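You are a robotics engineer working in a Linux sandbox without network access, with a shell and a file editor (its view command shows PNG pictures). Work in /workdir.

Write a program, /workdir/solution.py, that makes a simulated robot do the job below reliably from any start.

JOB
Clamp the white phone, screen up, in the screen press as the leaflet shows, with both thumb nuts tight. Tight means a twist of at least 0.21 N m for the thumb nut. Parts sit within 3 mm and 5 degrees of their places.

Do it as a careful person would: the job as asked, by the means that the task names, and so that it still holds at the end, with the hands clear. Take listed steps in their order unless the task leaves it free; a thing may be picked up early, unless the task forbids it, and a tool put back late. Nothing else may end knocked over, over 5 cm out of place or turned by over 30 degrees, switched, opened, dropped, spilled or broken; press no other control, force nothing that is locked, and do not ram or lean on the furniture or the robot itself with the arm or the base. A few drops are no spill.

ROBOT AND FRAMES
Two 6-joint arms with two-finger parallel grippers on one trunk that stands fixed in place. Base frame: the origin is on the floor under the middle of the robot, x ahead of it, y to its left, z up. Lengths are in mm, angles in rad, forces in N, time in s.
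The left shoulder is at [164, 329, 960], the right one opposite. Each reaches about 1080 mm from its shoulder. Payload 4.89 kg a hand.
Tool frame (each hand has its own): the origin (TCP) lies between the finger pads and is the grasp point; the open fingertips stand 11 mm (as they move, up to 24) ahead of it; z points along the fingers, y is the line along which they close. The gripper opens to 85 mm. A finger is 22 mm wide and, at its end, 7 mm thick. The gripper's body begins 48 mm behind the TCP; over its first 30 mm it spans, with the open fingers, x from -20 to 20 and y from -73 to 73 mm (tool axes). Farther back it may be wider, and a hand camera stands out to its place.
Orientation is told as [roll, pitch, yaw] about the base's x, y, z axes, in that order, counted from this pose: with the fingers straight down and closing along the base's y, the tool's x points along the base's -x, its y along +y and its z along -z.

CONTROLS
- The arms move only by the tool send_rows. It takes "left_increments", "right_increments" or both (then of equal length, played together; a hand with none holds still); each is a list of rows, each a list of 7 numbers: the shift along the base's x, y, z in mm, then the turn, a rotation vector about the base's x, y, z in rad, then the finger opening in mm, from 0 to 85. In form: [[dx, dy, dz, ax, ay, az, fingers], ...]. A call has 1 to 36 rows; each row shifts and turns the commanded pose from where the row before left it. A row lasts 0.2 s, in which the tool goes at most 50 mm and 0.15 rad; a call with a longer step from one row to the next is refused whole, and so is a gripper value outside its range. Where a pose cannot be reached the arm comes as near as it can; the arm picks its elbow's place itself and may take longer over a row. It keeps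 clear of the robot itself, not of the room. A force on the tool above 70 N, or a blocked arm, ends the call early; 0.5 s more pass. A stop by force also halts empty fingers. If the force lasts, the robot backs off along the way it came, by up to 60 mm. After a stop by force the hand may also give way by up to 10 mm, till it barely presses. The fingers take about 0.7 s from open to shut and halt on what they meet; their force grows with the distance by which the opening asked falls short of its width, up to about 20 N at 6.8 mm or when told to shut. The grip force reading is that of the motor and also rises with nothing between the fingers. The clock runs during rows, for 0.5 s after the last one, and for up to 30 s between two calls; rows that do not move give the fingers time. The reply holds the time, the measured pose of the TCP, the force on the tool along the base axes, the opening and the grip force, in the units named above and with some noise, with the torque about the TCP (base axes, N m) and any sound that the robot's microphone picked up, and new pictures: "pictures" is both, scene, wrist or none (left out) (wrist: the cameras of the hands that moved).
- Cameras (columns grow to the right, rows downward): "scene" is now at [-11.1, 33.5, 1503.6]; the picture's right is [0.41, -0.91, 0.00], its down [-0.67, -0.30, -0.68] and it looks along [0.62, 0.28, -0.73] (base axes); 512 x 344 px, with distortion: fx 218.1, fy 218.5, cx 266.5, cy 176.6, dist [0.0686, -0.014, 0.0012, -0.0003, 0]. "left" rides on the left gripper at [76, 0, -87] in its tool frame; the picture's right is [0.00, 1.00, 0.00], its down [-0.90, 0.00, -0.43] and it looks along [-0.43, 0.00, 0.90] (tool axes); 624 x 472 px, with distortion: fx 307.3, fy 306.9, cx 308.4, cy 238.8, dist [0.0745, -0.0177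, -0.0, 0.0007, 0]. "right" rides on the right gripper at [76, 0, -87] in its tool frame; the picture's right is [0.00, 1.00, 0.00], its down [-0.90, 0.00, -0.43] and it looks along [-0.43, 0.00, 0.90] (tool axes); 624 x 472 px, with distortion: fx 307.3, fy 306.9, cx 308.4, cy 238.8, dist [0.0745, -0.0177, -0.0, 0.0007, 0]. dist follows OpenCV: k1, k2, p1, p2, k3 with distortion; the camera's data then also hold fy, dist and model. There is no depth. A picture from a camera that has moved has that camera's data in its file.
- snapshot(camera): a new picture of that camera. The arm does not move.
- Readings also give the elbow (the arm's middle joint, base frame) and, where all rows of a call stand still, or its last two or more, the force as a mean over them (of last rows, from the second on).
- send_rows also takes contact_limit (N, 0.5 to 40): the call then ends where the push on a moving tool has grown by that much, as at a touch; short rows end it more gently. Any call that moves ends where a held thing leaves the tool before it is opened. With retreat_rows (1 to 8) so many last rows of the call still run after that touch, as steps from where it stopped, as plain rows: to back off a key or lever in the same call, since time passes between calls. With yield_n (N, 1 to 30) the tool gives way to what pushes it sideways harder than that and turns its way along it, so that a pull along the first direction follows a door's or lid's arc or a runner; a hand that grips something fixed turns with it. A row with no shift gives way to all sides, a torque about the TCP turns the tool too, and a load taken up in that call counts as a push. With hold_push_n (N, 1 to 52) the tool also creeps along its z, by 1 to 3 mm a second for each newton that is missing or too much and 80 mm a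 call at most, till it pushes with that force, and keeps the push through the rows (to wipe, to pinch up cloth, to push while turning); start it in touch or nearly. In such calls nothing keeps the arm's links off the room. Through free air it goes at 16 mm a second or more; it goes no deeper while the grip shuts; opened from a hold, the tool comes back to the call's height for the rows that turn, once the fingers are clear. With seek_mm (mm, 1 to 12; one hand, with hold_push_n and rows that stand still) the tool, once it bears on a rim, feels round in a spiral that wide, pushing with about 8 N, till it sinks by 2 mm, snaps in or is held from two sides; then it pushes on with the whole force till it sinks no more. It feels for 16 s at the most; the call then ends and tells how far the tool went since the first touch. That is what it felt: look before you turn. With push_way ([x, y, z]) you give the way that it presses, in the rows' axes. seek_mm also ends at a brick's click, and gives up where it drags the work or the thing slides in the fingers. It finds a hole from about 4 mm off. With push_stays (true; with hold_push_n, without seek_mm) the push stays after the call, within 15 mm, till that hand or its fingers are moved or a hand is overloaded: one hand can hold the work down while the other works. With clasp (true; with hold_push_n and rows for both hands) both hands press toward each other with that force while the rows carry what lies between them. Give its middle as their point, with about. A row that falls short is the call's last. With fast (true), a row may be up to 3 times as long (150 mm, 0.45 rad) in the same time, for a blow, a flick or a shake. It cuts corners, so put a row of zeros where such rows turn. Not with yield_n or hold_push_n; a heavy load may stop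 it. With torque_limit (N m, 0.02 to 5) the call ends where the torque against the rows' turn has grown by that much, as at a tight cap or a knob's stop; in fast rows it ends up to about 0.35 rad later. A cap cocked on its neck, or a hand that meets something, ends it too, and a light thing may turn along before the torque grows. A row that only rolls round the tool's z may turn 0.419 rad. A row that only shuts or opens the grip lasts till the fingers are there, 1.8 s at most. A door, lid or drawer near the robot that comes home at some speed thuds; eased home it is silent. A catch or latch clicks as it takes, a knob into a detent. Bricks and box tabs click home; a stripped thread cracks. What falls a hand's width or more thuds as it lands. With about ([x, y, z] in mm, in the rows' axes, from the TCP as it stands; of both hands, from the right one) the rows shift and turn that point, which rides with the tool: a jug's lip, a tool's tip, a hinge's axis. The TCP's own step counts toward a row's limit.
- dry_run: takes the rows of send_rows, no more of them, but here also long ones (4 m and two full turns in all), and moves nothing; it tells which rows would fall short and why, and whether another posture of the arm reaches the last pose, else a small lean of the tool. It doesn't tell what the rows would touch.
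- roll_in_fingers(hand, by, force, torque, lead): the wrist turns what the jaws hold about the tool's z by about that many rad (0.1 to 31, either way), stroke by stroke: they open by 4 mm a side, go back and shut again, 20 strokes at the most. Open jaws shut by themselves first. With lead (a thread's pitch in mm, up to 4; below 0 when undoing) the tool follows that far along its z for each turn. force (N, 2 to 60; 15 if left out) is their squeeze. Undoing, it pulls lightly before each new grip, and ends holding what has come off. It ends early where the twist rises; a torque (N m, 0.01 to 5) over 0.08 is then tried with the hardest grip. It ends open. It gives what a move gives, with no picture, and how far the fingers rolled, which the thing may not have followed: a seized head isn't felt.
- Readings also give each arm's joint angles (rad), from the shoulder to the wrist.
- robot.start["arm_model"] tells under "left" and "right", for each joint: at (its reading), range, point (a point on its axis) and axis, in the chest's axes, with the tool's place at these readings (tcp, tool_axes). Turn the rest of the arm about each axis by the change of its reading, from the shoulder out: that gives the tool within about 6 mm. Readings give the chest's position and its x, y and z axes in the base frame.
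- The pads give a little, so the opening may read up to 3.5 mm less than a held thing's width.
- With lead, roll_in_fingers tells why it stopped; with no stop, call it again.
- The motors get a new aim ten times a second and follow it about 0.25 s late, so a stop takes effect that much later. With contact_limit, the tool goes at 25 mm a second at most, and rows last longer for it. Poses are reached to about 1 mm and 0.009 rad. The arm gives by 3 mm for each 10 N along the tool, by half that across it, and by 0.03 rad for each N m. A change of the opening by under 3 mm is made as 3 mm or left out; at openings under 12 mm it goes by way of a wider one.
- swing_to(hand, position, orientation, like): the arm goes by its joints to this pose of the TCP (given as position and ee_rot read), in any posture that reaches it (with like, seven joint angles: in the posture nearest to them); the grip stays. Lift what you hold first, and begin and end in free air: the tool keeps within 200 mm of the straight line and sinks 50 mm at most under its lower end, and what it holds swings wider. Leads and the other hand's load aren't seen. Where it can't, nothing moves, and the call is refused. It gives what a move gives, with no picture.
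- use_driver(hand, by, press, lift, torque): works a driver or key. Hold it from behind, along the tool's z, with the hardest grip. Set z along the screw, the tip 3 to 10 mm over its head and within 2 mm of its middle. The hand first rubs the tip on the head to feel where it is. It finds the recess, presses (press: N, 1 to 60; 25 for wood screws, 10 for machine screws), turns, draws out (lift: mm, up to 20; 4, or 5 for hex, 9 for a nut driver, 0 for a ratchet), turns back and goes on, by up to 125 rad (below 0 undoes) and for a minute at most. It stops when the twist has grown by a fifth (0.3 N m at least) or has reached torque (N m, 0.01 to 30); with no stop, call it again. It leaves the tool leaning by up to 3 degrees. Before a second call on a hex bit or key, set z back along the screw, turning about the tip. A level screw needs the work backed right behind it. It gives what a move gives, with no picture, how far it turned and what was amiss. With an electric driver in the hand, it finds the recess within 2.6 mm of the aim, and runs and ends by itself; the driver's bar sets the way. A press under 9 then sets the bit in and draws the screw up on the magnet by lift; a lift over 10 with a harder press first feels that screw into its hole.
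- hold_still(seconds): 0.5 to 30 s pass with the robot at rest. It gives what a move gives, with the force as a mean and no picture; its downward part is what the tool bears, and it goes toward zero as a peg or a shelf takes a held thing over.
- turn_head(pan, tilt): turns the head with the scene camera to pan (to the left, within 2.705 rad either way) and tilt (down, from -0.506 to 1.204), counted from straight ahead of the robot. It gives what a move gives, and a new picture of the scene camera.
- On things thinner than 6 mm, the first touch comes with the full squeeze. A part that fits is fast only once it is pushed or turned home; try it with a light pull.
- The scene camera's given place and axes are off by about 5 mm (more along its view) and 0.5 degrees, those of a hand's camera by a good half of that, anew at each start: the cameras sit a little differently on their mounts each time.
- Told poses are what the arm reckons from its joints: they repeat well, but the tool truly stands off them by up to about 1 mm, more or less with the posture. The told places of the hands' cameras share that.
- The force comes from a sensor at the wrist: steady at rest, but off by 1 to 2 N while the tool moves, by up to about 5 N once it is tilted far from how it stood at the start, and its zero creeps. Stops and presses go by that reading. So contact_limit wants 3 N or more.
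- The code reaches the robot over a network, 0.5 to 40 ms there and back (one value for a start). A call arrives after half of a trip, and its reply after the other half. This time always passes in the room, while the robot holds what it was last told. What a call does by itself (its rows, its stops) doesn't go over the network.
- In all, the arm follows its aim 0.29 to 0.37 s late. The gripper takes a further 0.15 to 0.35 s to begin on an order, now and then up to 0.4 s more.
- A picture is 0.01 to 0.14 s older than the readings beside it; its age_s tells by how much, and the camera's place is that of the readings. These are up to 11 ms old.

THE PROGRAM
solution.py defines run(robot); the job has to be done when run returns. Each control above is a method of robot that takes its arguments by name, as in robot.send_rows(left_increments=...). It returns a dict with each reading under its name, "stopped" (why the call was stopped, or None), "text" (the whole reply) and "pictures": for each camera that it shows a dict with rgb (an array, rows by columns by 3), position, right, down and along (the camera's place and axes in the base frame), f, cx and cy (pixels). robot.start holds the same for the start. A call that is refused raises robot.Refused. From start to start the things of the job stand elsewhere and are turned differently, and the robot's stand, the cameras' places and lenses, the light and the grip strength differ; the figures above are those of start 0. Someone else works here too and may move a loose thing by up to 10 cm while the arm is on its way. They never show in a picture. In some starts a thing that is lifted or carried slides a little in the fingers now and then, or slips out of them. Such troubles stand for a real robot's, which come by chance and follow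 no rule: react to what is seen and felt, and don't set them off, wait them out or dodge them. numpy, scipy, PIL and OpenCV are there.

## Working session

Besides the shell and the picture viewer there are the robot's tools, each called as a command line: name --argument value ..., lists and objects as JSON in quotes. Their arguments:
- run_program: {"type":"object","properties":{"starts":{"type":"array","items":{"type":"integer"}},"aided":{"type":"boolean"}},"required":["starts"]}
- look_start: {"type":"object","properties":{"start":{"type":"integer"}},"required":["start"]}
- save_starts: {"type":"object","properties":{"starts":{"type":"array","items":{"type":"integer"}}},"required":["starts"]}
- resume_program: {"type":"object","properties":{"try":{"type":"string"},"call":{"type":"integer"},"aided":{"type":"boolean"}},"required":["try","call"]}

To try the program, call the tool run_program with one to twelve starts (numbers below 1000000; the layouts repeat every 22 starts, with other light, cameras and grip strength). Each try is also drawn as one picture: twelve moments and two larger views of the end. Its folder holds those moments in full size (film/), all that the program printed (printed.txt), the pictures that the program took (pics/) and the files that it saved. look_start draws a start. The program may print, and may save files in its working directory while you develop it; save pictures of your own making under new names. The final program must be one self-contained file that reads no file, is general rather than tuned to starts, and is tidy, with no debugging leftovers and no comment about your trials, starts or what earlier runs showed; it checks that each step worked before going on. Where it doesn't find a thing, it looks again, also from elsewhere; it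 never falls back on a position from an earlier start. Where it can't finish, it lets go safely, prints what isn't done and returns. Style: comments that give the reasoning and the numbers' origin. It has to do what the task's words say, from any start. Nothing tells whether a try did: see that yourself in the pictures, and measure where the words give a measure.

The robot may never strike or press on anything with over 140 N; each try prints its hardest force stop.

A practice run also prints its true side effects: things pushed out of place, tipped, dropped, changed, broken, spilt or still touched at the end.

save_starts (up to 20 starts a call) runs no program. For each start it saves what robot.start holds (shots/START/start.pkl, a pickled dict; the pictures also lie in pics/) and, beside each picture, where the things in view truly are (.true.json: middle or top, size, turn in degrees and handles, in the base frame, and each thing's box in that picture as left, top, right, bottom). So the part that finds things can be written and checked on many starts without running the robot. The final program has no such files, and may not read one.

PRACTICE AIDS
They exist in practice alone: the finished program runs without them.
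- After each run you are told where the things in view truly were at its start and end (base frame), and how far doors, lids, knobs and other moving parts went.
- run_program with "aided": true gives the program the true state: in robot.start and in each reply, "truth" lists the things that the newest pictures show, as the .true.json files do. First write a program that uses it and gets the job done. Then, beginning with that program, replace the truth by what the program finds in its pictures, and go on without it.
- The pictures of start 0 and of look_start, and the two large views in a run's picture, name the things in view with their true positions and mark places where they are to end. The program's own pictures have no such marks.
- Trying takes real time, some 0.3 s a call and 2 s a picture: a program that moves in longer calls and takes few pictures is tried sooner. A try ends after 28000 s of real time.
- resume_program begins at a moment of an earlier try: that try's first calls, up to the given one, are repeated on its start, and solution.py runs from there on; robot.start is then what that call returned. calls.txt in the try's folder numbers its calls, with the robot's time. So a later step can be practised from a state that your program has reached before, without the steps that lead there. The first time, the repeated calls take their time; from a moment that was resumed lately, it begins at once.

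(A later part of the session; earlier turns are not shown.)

```bash
cd /workdir && cat src/3_arm.py src/4_bench.py
```

```text
# --------------------------------------------------------------------------------- arm

class Setback(Exception):
    """A step did not work, but it can be tried again after a new look."""


class Failure(Exception):
    """The job cannot be finished."""


class Arm:
    """One arm: its readings, its geometry, and moves along given poses."""

    AIM_STEP, TURN_STEP = 1.0, 0.5 * DEGREE  # the motors take their aim in steps of this size

    def __init__(self, robot, hand):
        self.robot, self.hand = robot, hand
        model = robot.start["arm_model"][hand]
        joint, across = np.array(model["point"]), np.array(model["axis"][1])
        self.base = joint[0] + robot.start["chest position"]
        self.links = sum(norm(np.cross(joint[b] - joint[a], across)) for a, b in ((1, 3), (3, 4)))
        self.forearm_aside, self.wrist_aside = (joint[4:6] - joint[0]) @ across
        self.knuckle = abs((joint[6] - joint[5]) @ model["axis"][5])
        self.tool = (model["tcp"] - joint[5]) @ model["tool_axes"][2]
        self.note(robot.start)
        self.aim, self.fingers = self.T, min(self.opening, 85.0)
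        self.times_blocked = 0

    def note(self, reply):
        turn = Rotation.from_euler("xyz", reply[self.hand + "_ee_rot"]).as_rotvec()
        self.T = pose(reply[self.hand + "_position"], turn) @ FINGERS_DOWN
        self.opening = reply[self.hand + "_opening"]
        self.force = np.array(reply[self.hand + "_force"])
        self.torque = np.array(reply[self.hand + "_ft_torque"])

    def stance(self, T):
        """A pose as the arm makes it.

        Gives [swing of the shoulder, the wrist's distance, the TCP's height, the three wrist
        angles], where the forearm ends, and how much more the elbow could stretch.
        """
        wrist = T[:3, 3] - self.tool * T[:3, 2] - self.base
        swing = np.arctan2(wrist[1], wrist[0]) - np.arcsin(
            np.clip(self.wrist_aside / norm(wrist[:2]), -1, 1))
        out, across, _ = pose(turn=swing * UP)[:3, :3].T
        pitch = np.arctan2(T[:3, 2] @ out, -T[2, 2])
        lean = np.arcsin(np.clip(T[:3, 2] @ across, -1, 1))
        knuckle = out * np.cos(pitch) + UP * np.sin(pitch)
        twist = np.arctan2(-knuckle @ T[:3, 1], -knuckle @ T[:3, 0])
        wrist = wrist - self.knuckle * knuckle
        forearm_end = self.base + wrist + (self.forearm_aside - self.wrist_aside) * across
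        slack = self.links - np.hypot(wrist @ out, wrist[2])
        return np.array([swing, wrist @ out, T[2, 3], pitch, lean, twist]), forearm_end, slack

    def from_stance(self, stance):
        """The pose of a stance, drawn in where the elbow would have to be quite straight."""
        swing, distance, height, pitch, lean, twist = stance
        hand = (pose(turn=(0, -pitch, 0)) @ pose((self.knuckle, 0, 0), (lean, 0, 0))
                @ pose((0, 0, -self.tool), twist * UP) @ FINGERS_DOWN)
        rise = height - hand[2, 3] - self.base[2]
        distance = min(distance, np.sqrt(max((self.links - 3) ** 2 - rise ** 2, 0)))
        return pose(self.base, swing * UP) @ pose((distance, self.wrist_aside, rise)) @ hand

    def cramped(self, T):
        """From 0 to 1 as the hand points back toward the robot or in under its own forearm."""
        pitch, lean = self.stance(T)[0][3:5]
        return ramp(min(pitch, lean * np.sign(self.wrist_aside)), -0.3, -1)

    def follow(self, poses, speed=25.0, spin=0.13, rest=1, **limit):
        """Go straight from pose to pose at speed mm a row. False if a given limit ended it."""
        rows, at = [], self.aim
        for T in poses:
            shift, turn = T[:3, 3] - at[:3, 3], turn_between(at, T)
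            count = max(1, int(np.ceil(max(norm(shift) / speed, norm(turn) / spin))))
            rows += [(np.r_[shift, turn] / count).tolist() + [self.fingers]] * count
            at = T
        rows += [[0.0] * 6 + [self.fingers]] * rest
        for first in range(0, len(rows), 36):
            reply = self.robot.send_rows(**{self.hand + "_increments": rows[first:first + 36]},
                                         **limit)
            self.note(reply)
            if reply["stopped"]:
                self.aim = self.T
                if limit and "asked" in reply["stopped"]:
                    return False
                self.times_blocked += "blocked" in reply["stopped"]
                if self.times_blocked > 2:
                    raise Failure("the arm keeps meeting something")
                raise Setback(reply["stopped"])
        self.aim = at
        if norm(at[:3, 3] - self.T[:3, 3]) > 8 or norm(turn_between(at, self.T)) > 0.06:
            self.aim = self.T
            raise Setback("the arm fell short")
        return True

    def shift(self, by, **options):
        return self.follow([moved(self.aim, by)], **options)

    def settle(self, goal):
        """Step the aim till the measured pose is the nearest one that the motors can take."""
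        for _ in range(3):
            shift, turn = goal[:3, 3] - self.T[:3, 3], turn_between(self.T, goal)
            shift[np.abs(shift) < 0.55 * self.AIM_STEP] = 0
            turn[np.abs(turn) < 0.65 * self.TURN_STEP] = 0
            if not shift.any() and not turn.any():
                return
            self.follow([moved(self.aim, shift, turn)])

    def set_fingers(self, opening):
        if opening != self.fingers:
            self.fingers = float(opening)
            self.follow([])

    def roll(self, **how):
        """Turn a nut along its thread; gives the angle rolled, and why it stopped if it did."""
        reply = self.robot.roll_in_fingers(hand=self.hand, lead=THREAD_LEAD, **how)
        self.note(reply)
        self.aim, self.fingers = self.T, float(np.clip(self.opening, 0, 85))
        return reply["fingers rolled"], reply["stopped"] or ""


def hand_points(*openings):
    """Points over the gripper and its camera (tool frame), and the gap that each must keep."""
    fingers, body = [], []
    for opening, j in itertools.product(openings, (-1, 1)):
        end, half = fingertip(opening), opening / 2
        for back, thick in ((0, 7), (5, 8.5), (10, 10), (20, 13), (30, 14)):
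            fingers += box(np.linspace(-11, 11, 5), j * (half + np.linspace(0, thick, 3)),
                           (end - back,))
        body += box((-15, 0, 15), j * (half + np.linspace(0, 31, 4)), (end - 38,))
    body += box((-20, -7, 7, 20), np.linspace(-73, 73, 12), (-48, -78))
    body += [(x, y, z) for x, y in circle(45, count=16) for z in (-80, *range(-110, -300, -45))]
    body += box(np.linspace(52, 102, 5), np.linspace(-22, 22, 4), (-76, -112))  # the camera
    return np.array(fingers + body), np.r_[np.full(len(fingers), 0.3), np.full(len(body), 8.0)]


# ------------------------------------------------------------------------------- bench

ALL_HEIGHTS = (0, 12, 25, 40, 55, 70)  # where a part can come to lie: bench, base, stack, studs


class Bench:
    """What is known of the workplace.

    frame is the press's pose: x along it to the right, y away from the robot, z = 0 on the
    bench top. The maps are laid out in that frame.
    """

    XS, YS = np.arange(-640.0, 640, 2), np.arange(-400.0, 440, 2)
    STRANGER_HEIGHT = 32  # taken for what is no part of the kit: the tray stands 28 mm high

    def __init__(self, frame):
        self.frame, self.leaflet = frame, None
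        self.loose, self.seated = {}, {}  # poses by name; a part in neither has to be found
        self.cover = np.zeros((len(self.YS), len(self.XS)), np.int8)  # bare 1, covered -1
        self.once_bare = np.zeros_like(self.cover, np.uint8)
        self.left = self.right = self.front = 0.0

    def fixtures(self):
        return [(PRESS, self.frame)] + ([] if self.leaflet is None else [(LEAFLET, self.leaflet)])

    def things(self, without=None):
        parts = {**self.loose, **self.seated}
        return self.fixtures() + [(PARTS[name], T) for name, T in parts.items() if name != without]

    def local(self, T):
        return inv(self.frame) @ T

    def note(self, name, T):
        """Keep where a part was found; None says that it was not."""
        self.loose.pop(name, None)
        if T is not None:
            self.loose[name] = T

    def find_leaflet(self, views):
        """Find the leaflet by its lower edge: white margin behind, bench before and beside."""
        def template(x, y):
            return ((np.abs(x) < 210) & (np.abs(y - 8) < 6),
                    (np.abs(x) < 245) & (np.abs(y) < 14) & ((y < -2) | (np.abs(x) > 216)))

        ys, total, seen = np.arange(0.0, 330, 2), 0, 0
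        for view in views:
            uv, free = view.grid(self.frame, self.XS, ys, 0), view.uncovered([(PRESS, self.frame)])
            total = total + sample((view.likeness("grey") - view.likeness("table")) * free, uv)
            seen = seen + sample(free, uv)
        peaks = matches(total / np.maximum(seen, 1), np.minimum(seen, 1), self.XS, ys, template,
                        250, np.arange(-30, 31, 1.5) * DEGREE)
        for _, x, y, angle in peaks:
            if abs(x) < 300 and y > PRESS.width / 2:  # it stands behind the press
                self.leaflet = self.frame @ pose((x, y, 0), angle * UP)
                return

    def sketch(self, view):
        """First map of the bench top, from the scene camera."""
        colours = sample(view.rgb, view.grid(self.frame, self.XS, self.YS, 0))
        hue, saturation, value = cv2.split(cv2.cvtColor(cv2.blur(colours, (3, 3)),
                                                        cv2.COLOR_RGB2HSV))
        low, high = HUES["table"]
        bare = (hue > low) & (hue < high) & (saturation > 0.25) & (value > 60)
        by_press = np.hypot(*np.meshgrid(self.XS, self.YS)) < 180
        bare &= np.abs(hue - np.median(hue[bare & by_press])) < 8  # the arms' caps are bluer
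        self.cover[bare] = self.once_bare[bare] = 1
        self.find_edges()

    def find_edges(self):
        """The bench's front and ends; an end counts as far off if the top runs off the map.

        The top is the largest bare patch: smaller ones may be the arms' blue caps.
        """
        bare = cv2.morphologyEx((self.cover > 0).astype(np.uint8), cv2.MORPH_OPEN, np.ones((5, 5)))
        _, patches, sizes, _ = cv2.connectedComponentsWithStats(bare)
        top = patches == 1 + sizes[1:, cv2.CC_STAT_AREA].argmax()
        rows = [self.XS[row] for row in top[self.YS < 110] if row.any()]
        columns = [self.YS[column] for column in top.T[np.abs(self.XS) < 280] if column.any()]
        self.left = -2000 if top[:, 0].sum() > 12 else np.percentile([r[0] for r in rows], 10)
        self.right = 2000 if top[:, -1].sum() > 12 else np.percentile([r[-1] for r in rows], 90)
        self.front = np.percentile([column[0] for column in columns], 30)

    def search(self, view, name, heights=(0,)):
        """The pose of a part that lies about level anywhere in a view, or None."""
        shape, others, best = PARTS[name], self.things(name), (0, None)
        beneath = [PRESS, *map(STACK.get, self.seated)] if any(heights) else []
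        hiding = [thing for thing in others if thing[0] not in beneath]
        guesses = [T for T in spot(view, shape, self.frame, hiding, heights)
                   if self.may_hold(name, moved(T, 7 * UP))]
        if shape is PHONE:
            guesses = [T for T in guesses[:30] if darkness(view, T, hiding) < 0.4]
        elif shape is PLATE:
            guesses = [T for T in guesses[:30] if darkness(view, T, hiding) > 0.5]
        for guess in guesses[:1 + 2 * len(heights)]:
            tries = [(0, ANYHOW)] if any(heights) else []
            if abs(self.local(guess)[2, 3]) < 1:
                tries.append((0.08, LYING))  # lying flat on the bench is the likelier pose
            for bonus, spread in tries:
                fit = Fit([view], shape, guess, others, spread, FAR)
                if (fit.good and fit.share > 0.55 and fit.match + bonus > best[0]
                        and self.may_hold(name, fit.T)):
                    best = (fit.match + bonus, fit.T)
        return best[1]

    def may_hold(self, name, T):
        """Whether a part can lie there: on the bench, and not sunk into the press or its stack."""
        shape, here = PARTS[name], self.local(T)
        x, y, z = apply(here, shape.middle)
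        stack_top = SEAT_HEIGHT[list(STACK)[min(len(self.seated), 3)]]
        xs, ys, zs = apply(here, shape.underside()).T
        sunk = (np.abs(xs) < 60) & (np.abs(ys) < 24) & (zs < stack_top - 5)
        return self.left < x < self.right and y > self.front - 25 and -5 < z < 99 and not sunk.any()

    def traces(self, view, name):
        """1 where a pixel looks like the part and nothing known does, -1 where it cannot be it."""
        stuff, alike = ANY_SIDE[PARTS[name].stuff]
        known = [thing for thing in [(GUIDES_AND_STUDS, self.frame), *self.things(name)]
                 if thing[0].stuff in alike]
        if self.leaflet is not None:  # its lowest 25 mm show no nut
            known.append((LEAFLET, self.leaflet @ pose((0, 12, 22) if name in NUTS else 0)))
        free = view.uncovered(known, 2)
        # A part that fell is on the press or where the bench was once bare, not in the tray.
        ground = cv2.erode(cv2.dilate(self.once_bare, np.ones((21, 21))), np.ones((29, 29)))
        pixels = np.argwhere(free >= 0)[:, ::-1]
        for height in (0, self.STRANGER_HEIGHT):
            cells = (view.on_plane(pixels, self.frame, height) - (self.XS[0], self.YS[0])) / 2
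            free *= sample(ground, cells.reshape(*free.shape, 2))
        like = view.likeness(stuff)
        behind = np.maximum(view.likeness("table"), view.likeness("blue"))  # these hide nothing
        return like * free - (1 - like) * np.maximum(behind, 0.3) * view.uncovered([])

    def glimpse(self, views, name):
        """A level pose at the largest trace of a part in these views, or None."""
        best = (6 * PARTS[name].length, None)  # square mm: less than it shows even edge on
        for view in views:
            traces = cv2.morphologyEx((self.traces(view, name) > 0.5).astype(np.uint8),
                                      cv2.MORPH_OPEN, np.ones((5, 5)))
            _, _, sizes, middles = cv2.connectedComponentsWithStats(traces)
            for pixels, uv in zip(sizes[1:, cv2.CC_STAT_AREA], middles[1:]):
                T = self.frame @ pose((*view.on_plane(uv, self.frame, 25)[0], 20))
                area = pixels * (apply(inv(view.T), T[:3, 3])[2] / view.lens[0, 0]) ** 2
                if area > best[0]:
                    best = (area, T)
        return best[1]

    def triangulate(self, views, name, guess):
        """The pose of a part that may lie anyhow near a guess, from several sides; or None."""
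        shape, others = PARTS[name], self.things(name)
        silhouettes = Silhouettes(views, [self.traces(view, name) for view in views], shape)
        rolls = [(0, 1.7), (1.5, np.pi)] if shape is NUT else [(-1.6, 1.6)] * 2
        tumbled = [silhouettes.best(self.frame, self.local(guess)[:2, 3], roll) for roll in rolls]
        level = [self.search(view, name, ALL_HEIGHTS) for view in views]
        fits = [Fit(views, NUT_FROM_BELOW if shape is NUT and T[2, 2] < 0 else shape, T, others,
                    ANYHOW / 3) for T in (guess, *tumbled, *level) if T is not None]
        T = max(tumbled, key=silhouettes.sums)
        fits = [fit for fit in fits if fit.good and self.may_hold(name, fit.T) and (
            fit.match > 0.75 or silhouettes.sums(fit.T)[0] > 0.85 * silhouettes.sums(T)[0])]
        if fits:
            return max(fits, key=lambda fit: fit.match + 0.2 * fit.share).T
        return T if silhouettes.filled(T) > 0.5 and self.may_hold(name, T) else None

    def observe(self, view, but=None):
        """Bring the loose parts and the map up to date from a picture of the hand camera."""
        for name, T in list(self.loose.items()):
            if name != but and norm(T[:3, 3] - view.T[:3, 3]) < 420:
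                shape, others = PARTS[name], self.things(name)
                fit = Fit([view], shape, T, others, LYING, NEAR)
                if (fit.share > 0.4 and fit.match < 0.45
                        or shape is PLATE and darkness(view, T, others) < 0.3):
                    del self.loose[name]
                elif fit.share > 0.55 and fit.good:
                    self.loose[name] = fit.T
        found = {}
        for name in PARTS:
            if name != but and name not in self.loose and name not in self.seated:
                T = self.search(view, name)
                if T is not None:
                    self.loose[name] = found[name] = T
        uv = view.grid(self.frame, self.XS, self.YS, 0)
        x, y, z = self.local(view.T)[:3, 3]
        steep = np.hypot(*np.meshgrid(self.XS - x, self.YS - y)) < 1.3 * z
        in_view, beside_parts, seen = (
            steep & (sample(view.uncovered(things, grow=5), uv) > 0.99)
            for things in ([], [(PARTS[name], T) for name, T in self.loose.items()], self.things()))
        self.cover[in_view & ~beside_parts & (self.cover < 0)] = 0  # a known part covered it
        self.cover[seen] = np.where(sample(view.likeness("table"), uv) > 0.3, 1, -1)[seen]
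        self.once_bare[self.cover > 0] = 1
        for shape, T in self.fixtures() + [(PARTS[name], T) for name, T in found.items()]:
            cv2.fillConvexPoly(self.once_bare, self.plan(shape, T) // 2, 1)

    def plan(self, shape, T):
        return cv2.convexHull(self.cells(apply(self.local(T), shape.corners)))

    def cells(self, points):
        """Column and row in the height map (1 mm cells) of points in the bench's frame."""
        cells = np.round(points[:, :2] - (self.XS[0], self.YS[0])).astype(np.int32)
        return np.clip(cells, 0, (2 * len(self.XS) - 1, 2 * len(self.YS) - 1))

    def heights(self, without=None, grow=2):
        """How high things stand on each square mm, each grown sideways by grow mm."""
        covered = (self.cover < 0) & (self.YS[:, None] > self.front + 12)
        covered = cv2.resize(covered.astype(np.uint8), None, fx=2, fy=2,
                             interpolation=cv2.INTER_NEAREST)
        for shape, T in self.things():
            cv2.fillConvexPoly(covered, self.plan(shape, T), 0)
            cv2.polylines(covered, [self.plan(shape, T)], True, 0, 9)
        covered = cv2.morphologyEx(covered, cv2.MORPH_OPEN, np.ones((9, 9)))  # specks, shadows
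        ground = covered.astype(np.float32) * self.STRANGER_HEIGHT
        for shape, T in self.things(without):
            own = inv(T) @ self.frame
            for solid in shape.solids:
                cells = self.cells(apply(self.local(T), solid.corners))
                (c0, r0), (c1, r1) = cells.min(0), cells.max(0) + 1
                x, y = np.meshgrid(np.arange(c0, c1) + self.XS[0], np.arange(r0, r1) + self.YS[0])
                sky = apply(own, np.dstack([x, y, np.full(x.shape, 500)]))
                patch = ground[r0:r1, c0:c1]
                np.maximum(patch, 500 - solid.entry(sky, -own[:3, 2]), out=patch)
        for column, row in self.cells(np.array([(-STUD_X, 0), (STUD_X, 0)])):
            patch = ground[row - 6:row + 7, column - 6:column + 7]  # as wide as the hand's
            np.maximum(patch, STUD_TOP, out=patch)  # points lie apart, so that none misses it
        return cv2.dilate(ground, np.ones((2 * grow + 1,) * 2, np.uint8))

    def headroom(self, ground, T, points, gaps=0):
        """By how much points that ride with T could sink before one of them loses its gap."""
        here = apply(self.local(T), points)
        columns, rows = self.cells(here).T
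        return (here[:, 2] - ground[rows, columns] - gaps).min()

    def sideroom(self, points):
        """How far points stay within the bench's ends, beyond which a wall may stand."""
        x = apply(inv(self.frame), points)[..., 0]
        return min(np.min(x) - self.left, self.right - np.max(x))
```

```bash
cd /workdir && sed -n 1,470p src/5_job.py
```

```text
# --------------------------------------------------------------------------------- job

BENCH_HEIGHT = 740.0  # of a usual bench; only a first guess, the press is measured
OVER_GRASP = 32  # the last look is taken with the fingertips this far over their place
CLEARANCE = 11  # over all that the hand passes on its way
MOST_LEAN = 63 * DEGREE  # of the hand from upright; beyond it the wrist nears the bench
STROKE = 2.6  # the wrist's clockwise turn between two grips of a nut
TIGHT = 0.21  # N m, as the job asks
PROOF = TIGHT + 0.05  # what a nut has to bear, given the scatter of the wrist's sensor
FIRM = 2 * TIGHT  # what is aimed at, since the pads settle; a weak grip slips a little below it

# T is the tool's pose in the part's frame. Only an exact grasp is used to set a part in; after
# any other the part is laid down at a better place and taken anew.
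Grasp = namedtuple("Grasp", "cost T width opening exact askew")


def leaning(width, pitch, roll, tips, band):
    """The tool leaning by these degrees, its fingertips at that height.

    What lies of the fingers within a band of heights is centred over the origin.
    """
    end, (points, gaps) = fingertip(width), hand_points(width)
    T = pose(turn=(roll * DEGREE, 0, 0)) @ pose(turn=(0, pitch * DEGREE, 0)) @ FINGERS_DOWN
    T = moved(T, (tips - apply(T, points[gaps < 1])[:, 2].min()) * UP)
    finger = apply(T, box(np.linspace(-11, 11, 12), (0,), end - np.arange(0, 20, 1.0)))
    return moved(T, -finger[(finger[:, 2] > band[0]) & (finger[:, 2] < band[1])].mean(0) * (1, 1, 0))


@functools.cache
def grasps(shape):
    """Ways to hold a part flat by its sides.

    Best is upright in the middle. Far off or by a wall the hand has to lean about the line
    along which the fingers close, which keeps them flat on the part, to take the part off its
    middle, or to lean a little sideways.
    """
    if shape.round:
        yaws, offsets, rolls = range(0, 360, 15), (0,), (0,)
    else:
        yaws, rolls = (0, 180), (0, 2, -2, 3.5, -3.5)
        offsets = (shape.length / 2 - 16) * np.linspace(-1, 1, 11)
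    most_pitch, most_offset = (0, 0) if shape.round else (10, 0) if shape is BAR else (20, 20)
    found = []
    for pitch, roll, raised in itertools.product(range(-40, 51, 5), rolls, (0, 2)):
        if raised and roll:
            continue
        # The fingertips stay just off the bench, and so off the part that this one will lie on.
        tips = (3.5 if shape.round and not pitch else 1.2) + raised
        T = leaning(shape.width, pitch, roll, tips, shape.grip)
        for yaw, offset, spare in itertools.product(yaws, offsets, (12, 6)):
            exact = abs(pitch) <= most_pitch and abs(offset) <= most_offset + 0.5 and not roll
            cost = (abs(pitch) / 10 + abs(offset) / 10 + abs(roll) + raised + (spare < 12) * 0.7
                    + (pitch > 0) * 0.3 + (not exact) * 4)
            found.append(Grasp(cost, pose((offset, 0, 0), yaw * DEGREE * UP) @ T,
                               shape.width, shape.width + spare, exact, False))
    return found


@functools.cache
def askew_grasps(shape):
    """More ways to hold a part that has tumbled.

    One that leans is held by two opposite edges, as far askew as friction bears, or pinched
    if it stands on edge. A nut on its rim or its head is taken aslant, so that the hand has
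    room to turn it up.
    """
    thickness, found = np.ptp(shape.grip), []
    # Each side: the turn to it, the width and the lower edge that the fingers meet, pitches.
    if shape.round:
        yaws, offsets = range(0, 360, 15), (0,)
        sides = [((0, 90, 0), shape.width, 0, (-45, -30, -15, 0, 15, 30, 45)),
                 ((0, 180, 0), shape.width, thickness / 2, (-40, 55, -30, 40, -20, 20, -10, 0))]
    else:
        yaws, offsets, pitches = (0, 180), (0, 12, -12, 24, -24), (0, -10, 10, -20, 20)
        sides = [((roll, 0, 0), thickness, shape.width / 2 - 6, pitches) for roll in (90, -90)]
        for roll in (12, -12, 24, -24, 35, -35):
            cos, sin = np.cos(roll * DEGREE), abs(np.sin(roll * DEGREE))
            sides.append(((roll, 0, 0), shape.width * cos + thickness * sin,
                          (thickness * cos - shape.width * sin) / 2, pitches))
    for (turn, width, edge, pitches), bite in itertools.product(sides, (8.5, 5.5, 3)):
        for rank, pitch in enumerate(pitches):
            T = pose(turn=np.radians(turn)) @ leaning(width, pitch, 0, edge - bite, (-99, edge + 3))
            for yaw, offset, spare in itertools.product(yaws, offsets, (14, 8)):
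                cost = (14 + min(abs(turn[0]), 40) / 10 + rank / 2 + abs(offset) / 10 - bite / 2
                        + (spare < 14))
                found.append(Grasp(cost, pose(shape.middle + (offset, 0, 0), yaw * DEGREE * UP) @ T,
                                   width, width + spare, False, True))
    return found


def touches(shape, T):
    """Where the shut fingers can move a part: a level pose with x along the way, and if on top.

    A push in the middle of a side shifts it, one near the end of a long side turns it. Where
    no finger fits behind it, it can be dragged by its top.
    """
    for angle in heading(T) + np.arange(0, 360, 30 if shape.round else 90) * DEGREE:
        track = pose(turn=angle * UP)
        corners = apply(inv(track) @ T, shape.corners)
        rear = corners[corners[:, 0] < corners[:, 0].min() + 3]
        middle, side = (rear.min(0) + rear.max(0)) / 2, np.ptp(rear[:, 1])
        for share in (0, -0.38, 0.38) if side > 100 and tilt(T) < 10 * DEGREE else (0,):
            yield track @ pose((rear[:, 0].min(), middle[1] + share * side, middle[2])), False
        top = corners[corners[:, 2] > corners[:, 2].max() - 3]
        yield track @ pose((*(top.min(0) + top.max(0))[:2] / 2, top[:, 2].max())), True


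def pushed(shape, T, touch, length):
    """The motion of a part that is pushed that far by a fingertip that does not slip on it.

    The bench's friction is taken to act at a third of the part's length from its middle.
    """
    change, way = np.eye(4), touch[:3, 0]
    for gone in range(round(length)):
        finger = touch[:3, 3] + gone * way
        lever = (finger - apply(change @ T, shape.middle)) * (1, 1, 0)
        turn = np.cross(lever, way) / (lever @ lever + (shape.length / 3) ** 2)
        change = pose(finger + way, turn) @ pose(-finger) @ change
    return change


def way_out(T):
    """The direction in which the fingers leave a part: upward, but along their own faces."""
    way = UP - T[:3, 1] * T[2, 1]
    return way / norm(way)


class Job:
    def __init__(self, robot):
        self.robot = robot
        self.arm = self.bench = None
        self.camera_error = np.eye(4)  # from the hand camera's told pose to its true one
        self.held = self.grasp = None  # the name of the part in the hand, how it was taken,
        self.in_hand = self.as_picked = None  # its pose in the tool frame now and at the grasp
        self.upset = set()  # the parts that may have tumbled since they were measured
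        self.misses, self.pushes = 0, []  # grasps that failed in a row; where pushes began
        self.studs = dict(zip(NUTS, (-STUD_X, STUD_X)))
        self.snug = set()  # the nuts that were felt to meet the bar
        self.to_do = [*PARTS, "tightening", "last check"]

    # ---- moving

    def sideroom(self, T, points):
        """How far hand and forearm stay off a wall; the forearm's end is 45 mm in radius."""
        return min(self.bench.sideroom(self.arm.stance(T)[1]) - 45,
                   self.bench.sideroom(apply(T, points)))

    def reaches(self, T, points, slack=5):
        """Whether the arm makes this pose, with the forearm's end well over the studs."""
        stance, forearm_end, stretch = self.arm.stance(T)
        return (stretch > slack and abs(stance[5]) < 2.9 and self.sideroom(T, points) > 0
                and forearm_end[2] - self.bench.frame[2, 3] > STUD_TOP + 60)

    def route(self, start, goal, ground, points, gaps):
        """Poses from start to goal that pass over everything and keep off the walls, or None.

        Blending the stances keeps every joint in its range. A held part stays as low as it
        can, so that it does not fall far if it slips.
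        """
        arm = self.arm
        first, last = arm.stance(start)[0], arm.stance(goal)[0]
        change = np.abs(last - first)
        count = 2 + int(max(norm(goal[:3, 3] - start[:3, 3]) / 11, change[3:].sum() / 0.05))
        even = np.linspace(0, 1, count)
        timings = (even, ramp(even, 0, 0.6), ramp(even, 0.4, 1))
        least_room = min(0, self.sideroom(start, points), self.sideroom(goal, points)) - 3
        best = (np.inf, None)
        for swing, wrist in itertools.product(timings, timings):
            stances = first + np.c_[swing, even, even, wrist, wrist, wrist] * (last - first)
            if self.held:
                stances[1:-1, 2] = min(first[2], last[2])
            path = [arm.from_stance(stance) for stance in stances]
            if min(self.sideroom(T, points) for T in path) < least_room:
                continue
            lift = np.array([max(0, -self.bench.headroom(ground, T, points, gaps)) for T in path])
            z = maximum_filter1d(np.where(lift > 0, stances[:, 2] + lift, 0), 3)
            z = np.maximum(z, stances[:, 2])
            stances[:, 2] = np.minimum(np.maximum.accumulate(z),
                                       np.maximum.accumulate(z[::-1])[::-1])  # no dips
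            if z.max() < best[0] - 20:
                best = (z.max(), [arm.from_stance(stance) for stance in stances])
            if lift.max() < 90:
                break
        return best[1]

    def carry_height(self):
        """A nut rolls far if it falls, so it skims the bench, which the other parts have left."""
        return 7 if self.held in NUTS else OVER_GRASP

    def travel(self, goal):
        """Go to a pose. A held part takes the way on which a fall would harm least."""
        arm, bench = self.arm, self.bench
        arm.aim = arm.T  # or else the rounding of all earlier rows would add up
        points, gaps = hand_points(arm.opening)
        detours = [[], [bench.frame @ pose((0, -120, 160), np.pi / 2 * UP) @ FINGERS_DOWN]]

        def carried(T):
            return bench.local(T @ self.in_hand)[:3, 3]

        def low_at(T, x, y):
            return moved(T, bench.frame[:3, :3] @ ((x, y, self.carry_height()) - carried(T)))

        def risk(path):
            places = np.array([carried(T) for T in path])
            over = np.maximum(places[1:, 2] - self.carry_height(), 0)
            return norm(np.diff(places, axis=0), axis=1) @ (1 + (over / 8) ** 2)

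        if self.held:
            shape = PARTS[self.held]
            part = apply(self.in_hand, np.r_[shape.underside(), shape.corners[::3]])
            points, gaps = np.r_[points, part], np.r_[gaps, np.zeros(len(part))]
            front = low_at(goal, np.clip(carried(goal)[0], -STUD_X, STUD_X), -100)
            detours += [[front]] + [[low_at(arm.aim, x, -110), front] for x in (-190, 190)]
        ground, paths = bench.heights(grow=12), []
        if self.held in NUTS:
            ground[ground == 0] = self.carry_height() - CLEARANCE - 1
        else:  # any spot may hold a part that has been moved since it was seen
            ground = np.maximum(ground, PLATE.height)
        for stops in detours:
            if (self.held or not paths) and all(self.reaches(T, points) for T in stops):
                legs = [self.route(a, b, ground, points, gaps + CLEARANCE)
                        for a, b in zip([arm.aim, *stops], [*stops, goal])]
                if all(legs):
                    paths.append(sum(legs, []))
        if not paths:
            raise Setback("there is no free way")
        path = min(paths, key=risk) if self.held else paths[0]
        # The arm lags and cuts corners, so the ends of the rise and of the way count twice.
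        arm.follow([path[0], *path[::2], path[-1], path[-1], goal], rest=2)

    def lower(self, depth, force, way=UP):
        """Go down till the tool meets that force; gives how much of the depth is left."""
        goal = self.arm.T[:3, 3] @ way - depth
        self.arm.shift(-depth * way, speed=3, contact_limit=force)
        return self.arm.T[:3, 3] @ way - goal

    def rise(self):
        arm = self.arm
        over = moved(arm.aim, OVER_GRASP * way_out(arm.aim))
        arm.follow([arm.from_stance(arm.stance(over)[0])], speed=12)

    # ---- looking

    def picture(self):
        arm = self.arm
        view = View(self.robot.snapshot(camera=arm.hand)["pictures"][arm.hand])
        view.T = view.told @ self.camera_error
        view.hand = [(hand_shape(arm.opening), arm.T)]
        return view

    def look_at(self, target, distance, yaw=0.0, pitch=0.0):
        """A picture of a point, from as near to this yaw (from the bench's y) and pitch as goes."""
        bench, (points, gaps) = self.bench, hand_points(85)
        ground = np.maximum(bench.heights(grow=12), PLATE.height)
        # In the tool frame: the camera's place, and its line of sight that clears the fingers.
        aimed = pose(-np.array([76, 0, -87]) - distance * np.array([-0.27, 0, 0.963]))
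        options = itertools.product(np.arange(-1.5, 1.6, 0.25), np.arange(0, 0.8, 0.1),
                                    np.arange(-0.45, 0.5, 0.15))
        for turn, lean, roll in sorted(options, key=lambda o: abs(o[0]) / 2 + o[1] + abs(o[2])):
            T = (pose(target, (heading(bench.frame) + np.pi / 2 + yaw + turn) * UP)
                 @ pose(turn=(roll, -pitch - lean, 0)) @ FINGERS_DOWN @ aimed)
            if (self.reaches(T, points, slack=10) and self.sideroom(T, points) > 12
                    and bench.headroom(ground, T, points, gaps) > 12):
                self.arm.set_fingers(85)
                self.travel(T)
                return self.picture()
        raise Setback("there is no place to look from")

    def find_press(self):
        """Find press, leaflet and bench roughly with the scene camera, and choose the arm."""
        pan, head_tilt = self.robot.start["head pan, tilt"]
        picture, found = self.robot.start["pictures"]["scene"], []
        for turn in (0.3, -0.3, 0.7, -0.7, None):
            scene = View(picture)
            found = spot(scene, PRESS, pose(BENCH_HEIGHT * UP), [], least=0.35)
            if found or turn is None:
                break
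            picture = self.robot.turn_head(pan=pan + turn, tilt=head_tilt)["pictures"]["scene"]
        if not found:
            raise Failure("the press is not to be seen")
        self.bench = Bench(facing_away(found[0]))
        self.bench.sketch(scene)
        self.bench.find_leaflet([scene])
        self.arm, idle = sorted((Arm(self.robot, hand) for hand in ("left", "right")),
                                key=lambda arm: norm(arm.base - found[0][:3, 3]))
        self.park(idle)

    def park(self, idle):
        """Draw the idle arm in, and swing it outward till it is well off the working arm's way."""
        corners = apply(self.bench.frame, box((-330, 330), (-280, 200), (0,)))
        swept = cv2.convexHull(np.r_[corners, [self.arm.base]][:, :2].astype(np.float32))
        outward, (points, _) = np.sign(idle.base[1] - self.arm.base[1]), hand_points(85)
        stance = idle.stance(idle.T)[0]
        stance[1] = min(stance[1], 400)
        path = [idle.from_stance(stance)]
        while len(path) < 30 and cv2.pointPolygonTest(swept, path[-1][:2, 3].tolist(), True) > -350:
            stance[0] += 0.05 * outward
            T = idle.from_stance(stance)
            if self.bench.sideroom(np.r_[apply(T, points), [idle.stance(T)[1]]]) < 100:
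                break
            path.append(T)
        idle.follow(path, speed=40)

    def measure_press(self):
        """Measure the press from several sides, and with it how the camera sits on the hand.

        The press stands still while the hand turns and leans, which tells the two apart.
        """
        bench, views = self.bench, []
        for yaw in (0, 0.6, -0.6):
            view = self.look_at(apply(bench.frame, (0, 0, 20)), 320, yaw, pitch=0.15)
            fits = [Fit([view], PRESS, T, [], ANYHOW * (1, 1, 2, 0.05, 0.05, 1), FAR)
                    for T in spot(view, PRESS, bench.frame, [], (0, -25, 25), least=0.35)[:3]]
            if any(fit.good for fit in fits):
                bench.frame = facing_away(max(fits, key=lambda fit: fit.match).T)
                views.append(view)
                break
        else:
            raise Failure("the hand camera does not find the press")
        bench.find_leaflet(views)
        bench.observe(view)
        bench.find_edges()  # again, since the arm may have hidden an end from the scene camera
        for yaw, pitch in ((0, 0.5), (1.4, 0.35), (1.4, 0), (-1.4, 0), (-1.4, 0.35)):
            views.append(self.look_at(apply(bench.frame, (0, 0, 20)), 225, yaw, pitch))
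        x, guess = np.zeros(12), bench.frame
        spread = np.array([4, 4, 8, 0.01, 0.01, 0.01, 10, 10, 10, 0.0005, 0.0005, 0.05])
        for reach in (20, *FAR, 2):
            edges = [Edges(view, PRESS, bench.frame, [], reach) for view in views]

            def misfit(x):
                self.camera_error, bench.frame = pose(x[:3], x[3:6]), guess @ pose(x[6:9], x[9:])
                for view in views:
                    view.T = view.told @ self.camera_error
                return np.concatenate([e.misfit(bench.frame) for e in edges])

            x = solve(misfit, np.concatenate([e.weight for e in edges]), x, spread, reach)
            error = misfit(x)
        if np.median(np.abs(error)) > 0.6:
            raise Setback("the pictures of the press do not agree")
        bench.find_leaflet(views)
        for view in views:
            bench.observe(view)
        return True

    def survey(self, wanted=None):
        """Look over the bench around the press, till the wanted part is found if one is named."""
        bench, views = self.bench, []
        places = [(170, -120), (-170, -120)]
        if wanted:
            places += [(-230, 90), (0, 90), (230, 90), (0, -200), (-400, -100)]
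        for x, y in places:
            views.append(self.look_at(apply(bench.frame, (x, y, 0)), 340))
            bench.observe(views[-1])
            if wanted and wanted not in bench.loose:
                bench.note(wanted, bench.search(views[-1], wanted, ALL_HEIGHTS))
            if wanted in bench.loose:
                break
        if wanted and wanted not in bench.loose:
            bench.note(wanted, bench.glimpse(views, wanted))
        bench.find_edges()
        return True

    def examine(self, name, yaw):
        """Measure a part where it should be; from three sides if one picture leaves a doubt."""
        bench, shape, guess = self.bench, PARTS[name], self.bench.loose[name]
        distance = 260 if shape is BAR else 220
        # A nut on its stud can only be higher or lower, which shows best from the side.
        on_stud = name in NUTS and self.seat_error(name, guess)[0] < 5
        views = [self.look_at(guess[:3, 3], distance, yaw, 0.45 * on_stud)]
        bench.observe(views[0], but=name)
        if on_stud:
            fit = max((Fit(views, NUT, moved(self.seat(name), z * UP), bench.things(name), ON_STUD)
                       for z in (0, 5, 10)), key=lambda fit: fit.match)
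            fit = Fit(views, NUT, fit.T, bench.things(name), ON_STUD, FINE)
        else:
            fit = Fit(views, shape, guess, bench.things(name), ANYHOW / 5)
        if fit.good and fit.match > 0.75 and name not in self.upset:
            bench.note(name, fit.T)
            return views
        leads = (bench.search(views[0], name, ALL_HEIGHTS), fit.T if fit.good else None,
                 bench.glimpse(views, name), guess)
        guess = next(T for T in leads if T is not None)
        views += [self.look_at(guess[:3, 3], distance, yaw + turn, 0.3) for turn in (1.3, -1.3)]
        bench.note(name, bench.triangulate(views, name, guess))
        for view in views:
            bench.observe(view, but=name)
        if shape is PHONE and name in bench.loose and all(
                darkness(view, bench.loose[name], []) > 0.6 for view in views):
            raise Failure("the phone has fallen on its face")
        return views

    def locate(self, name):
        """Measure a part and give the views of it; where it is not, look all over."""
        for yaw in (0, 0.5, -0.5, 0.2):
            if name not in self.bench.loose:
                self.survey(name)
            if name in self.bench.loose:
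                views = self.examine(name, yaw)
                if name in self.bench.loose:
                    self.upset.discard(name)
                    return views
        raise Failure(f"the {name} is not to be found")

    # ---- handling

    def seat(self, name, turned=0.0):
        x = self.studs.get(name, 0)
        return self.bench.frame @ pose((x, 0, SEAT_HEIGHT[name]), turned * UP)

    def seat_error(self, name, T):
        """How far a pose is beside a part's seat and above it, and by what angle it is off."""
        off = inv(self.seat(name)) @ T
        twist = 0 if PARTS[name].round else abs(np.arcsin(off[1, 0]))
        return norm(off[:2, 3]), off[2, 3], max(tilt(off), twist)

    def choose_grasp(self, options, T, ground, slack=5):
        """The best of these grasps that the arm reaches and that has room, or None."""
        best, hands = (np.inf, None), {}
        for grasp in sorted(options, key=lambda grasp: grasp.cost):
            if grasp.cost > best[0]:
                break
            if grasp.opening not in hands:
                hands[grasp.opening] = hand_points(grasp.opening, grasp.opening - 6)
            (points, gaps), tool = hands[grasp.opening], T @ grasp.T
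            if tilt(tool) < np.pi - MOST_LEAN or not self.reaches(tool, points, slack):
                continue
            way_in = [moved(tool, back * way_out(tool)) for back in (0, 12, OVER_GRASP)]
            if (self.reaches(way_in[-1], points, slack)
                    and all(self.bench.headroom(ground, at, points, gaps) > 0 for at in way_in)):
                stance, _, stretch = self.arm.stance(tool)
                cost = (grasp.cost + 0.2 * abs(stance[5]) + ramp(stretch, 25, 0)
                        + 3 * self.arm.cramped(tool))
                if cost < best[0]:
                    best = (cost, grasp)
        return best[1]

    def last_look(self, name, views):
        """From just over a part, see that it is still there, and measure it once more."""
        bench, shape, T = self.bench, PARTS[name], self.bench.loose[name]
        view = self.picture()
        bench.observe(view, but=name)
        there = Fit([view], shape, T, bench.things(name), ANYHOW / 5, FAR)
        if there.good and norm(there.T[:3, 3] - T[:3, 3]) < 4:
            bench.note(name, Fit([*views, view], shape, there.T, bench.things(name), ANYHOW / 5).T)
        elif (tilt(T) < 10 * DEGREE and there.share > 0.3  # or else the press may just hide it
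              or Silhouettes([view], [bench.traces(view, name)], shape).filled(T) < -0.45):
            raise Setback(f"the {name} is not where it was")
        here = bench.local(bench.loose[name])
        if tilt(here) < 3 * DEGREE and abs(here[2, 3]) < 2:  # it lies flat on the bench
            here = pose(here[:3, 3] * (1, 1, 0.4), heading(here) * UP)
        return bench.frame @ here

    def pick(self, name, grasp, views):
        arm, bench, shape = self.arm, self.bench, PARTS[name]
        goal = bench.loose[name] @ grasp.T
        way, tips = way_out(goal), apply(goal, fingertip(grasp.width) * UP)
        clear = min(((apply(bench.loose[name], shape.corners) - tips) @ way).max() + 4, 42)
        self.travel(moved(goal, max(OVER_GRASP, clear + 8) * way))
        T = self.last_look(name, views)
        goal = T @ grasp.T
        if bench.headroom(bench.heights(name, grow=0), goal, *hand_points(grasp.opening)) < -1.5:
            raise Setback(f"something has come to lie by the {name}")
        arm.set_fingers(grasp.opening)
        arm.follow([moved(goal, (clear + 3) * way)], speed=10)
        arm.settle(moved(goal, (clear + 3) * way))
        if self.lower((arm.T - goal)[:3, 3] @ way, 8, way) > 2:
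            raise Setback(f"the fingers met something over the {name}")
        arm.set_fingers(0)
        if not -4.5 < (arm.opening - grasp.width) / (3 if grasp.askew else 1) < 2.5:
```

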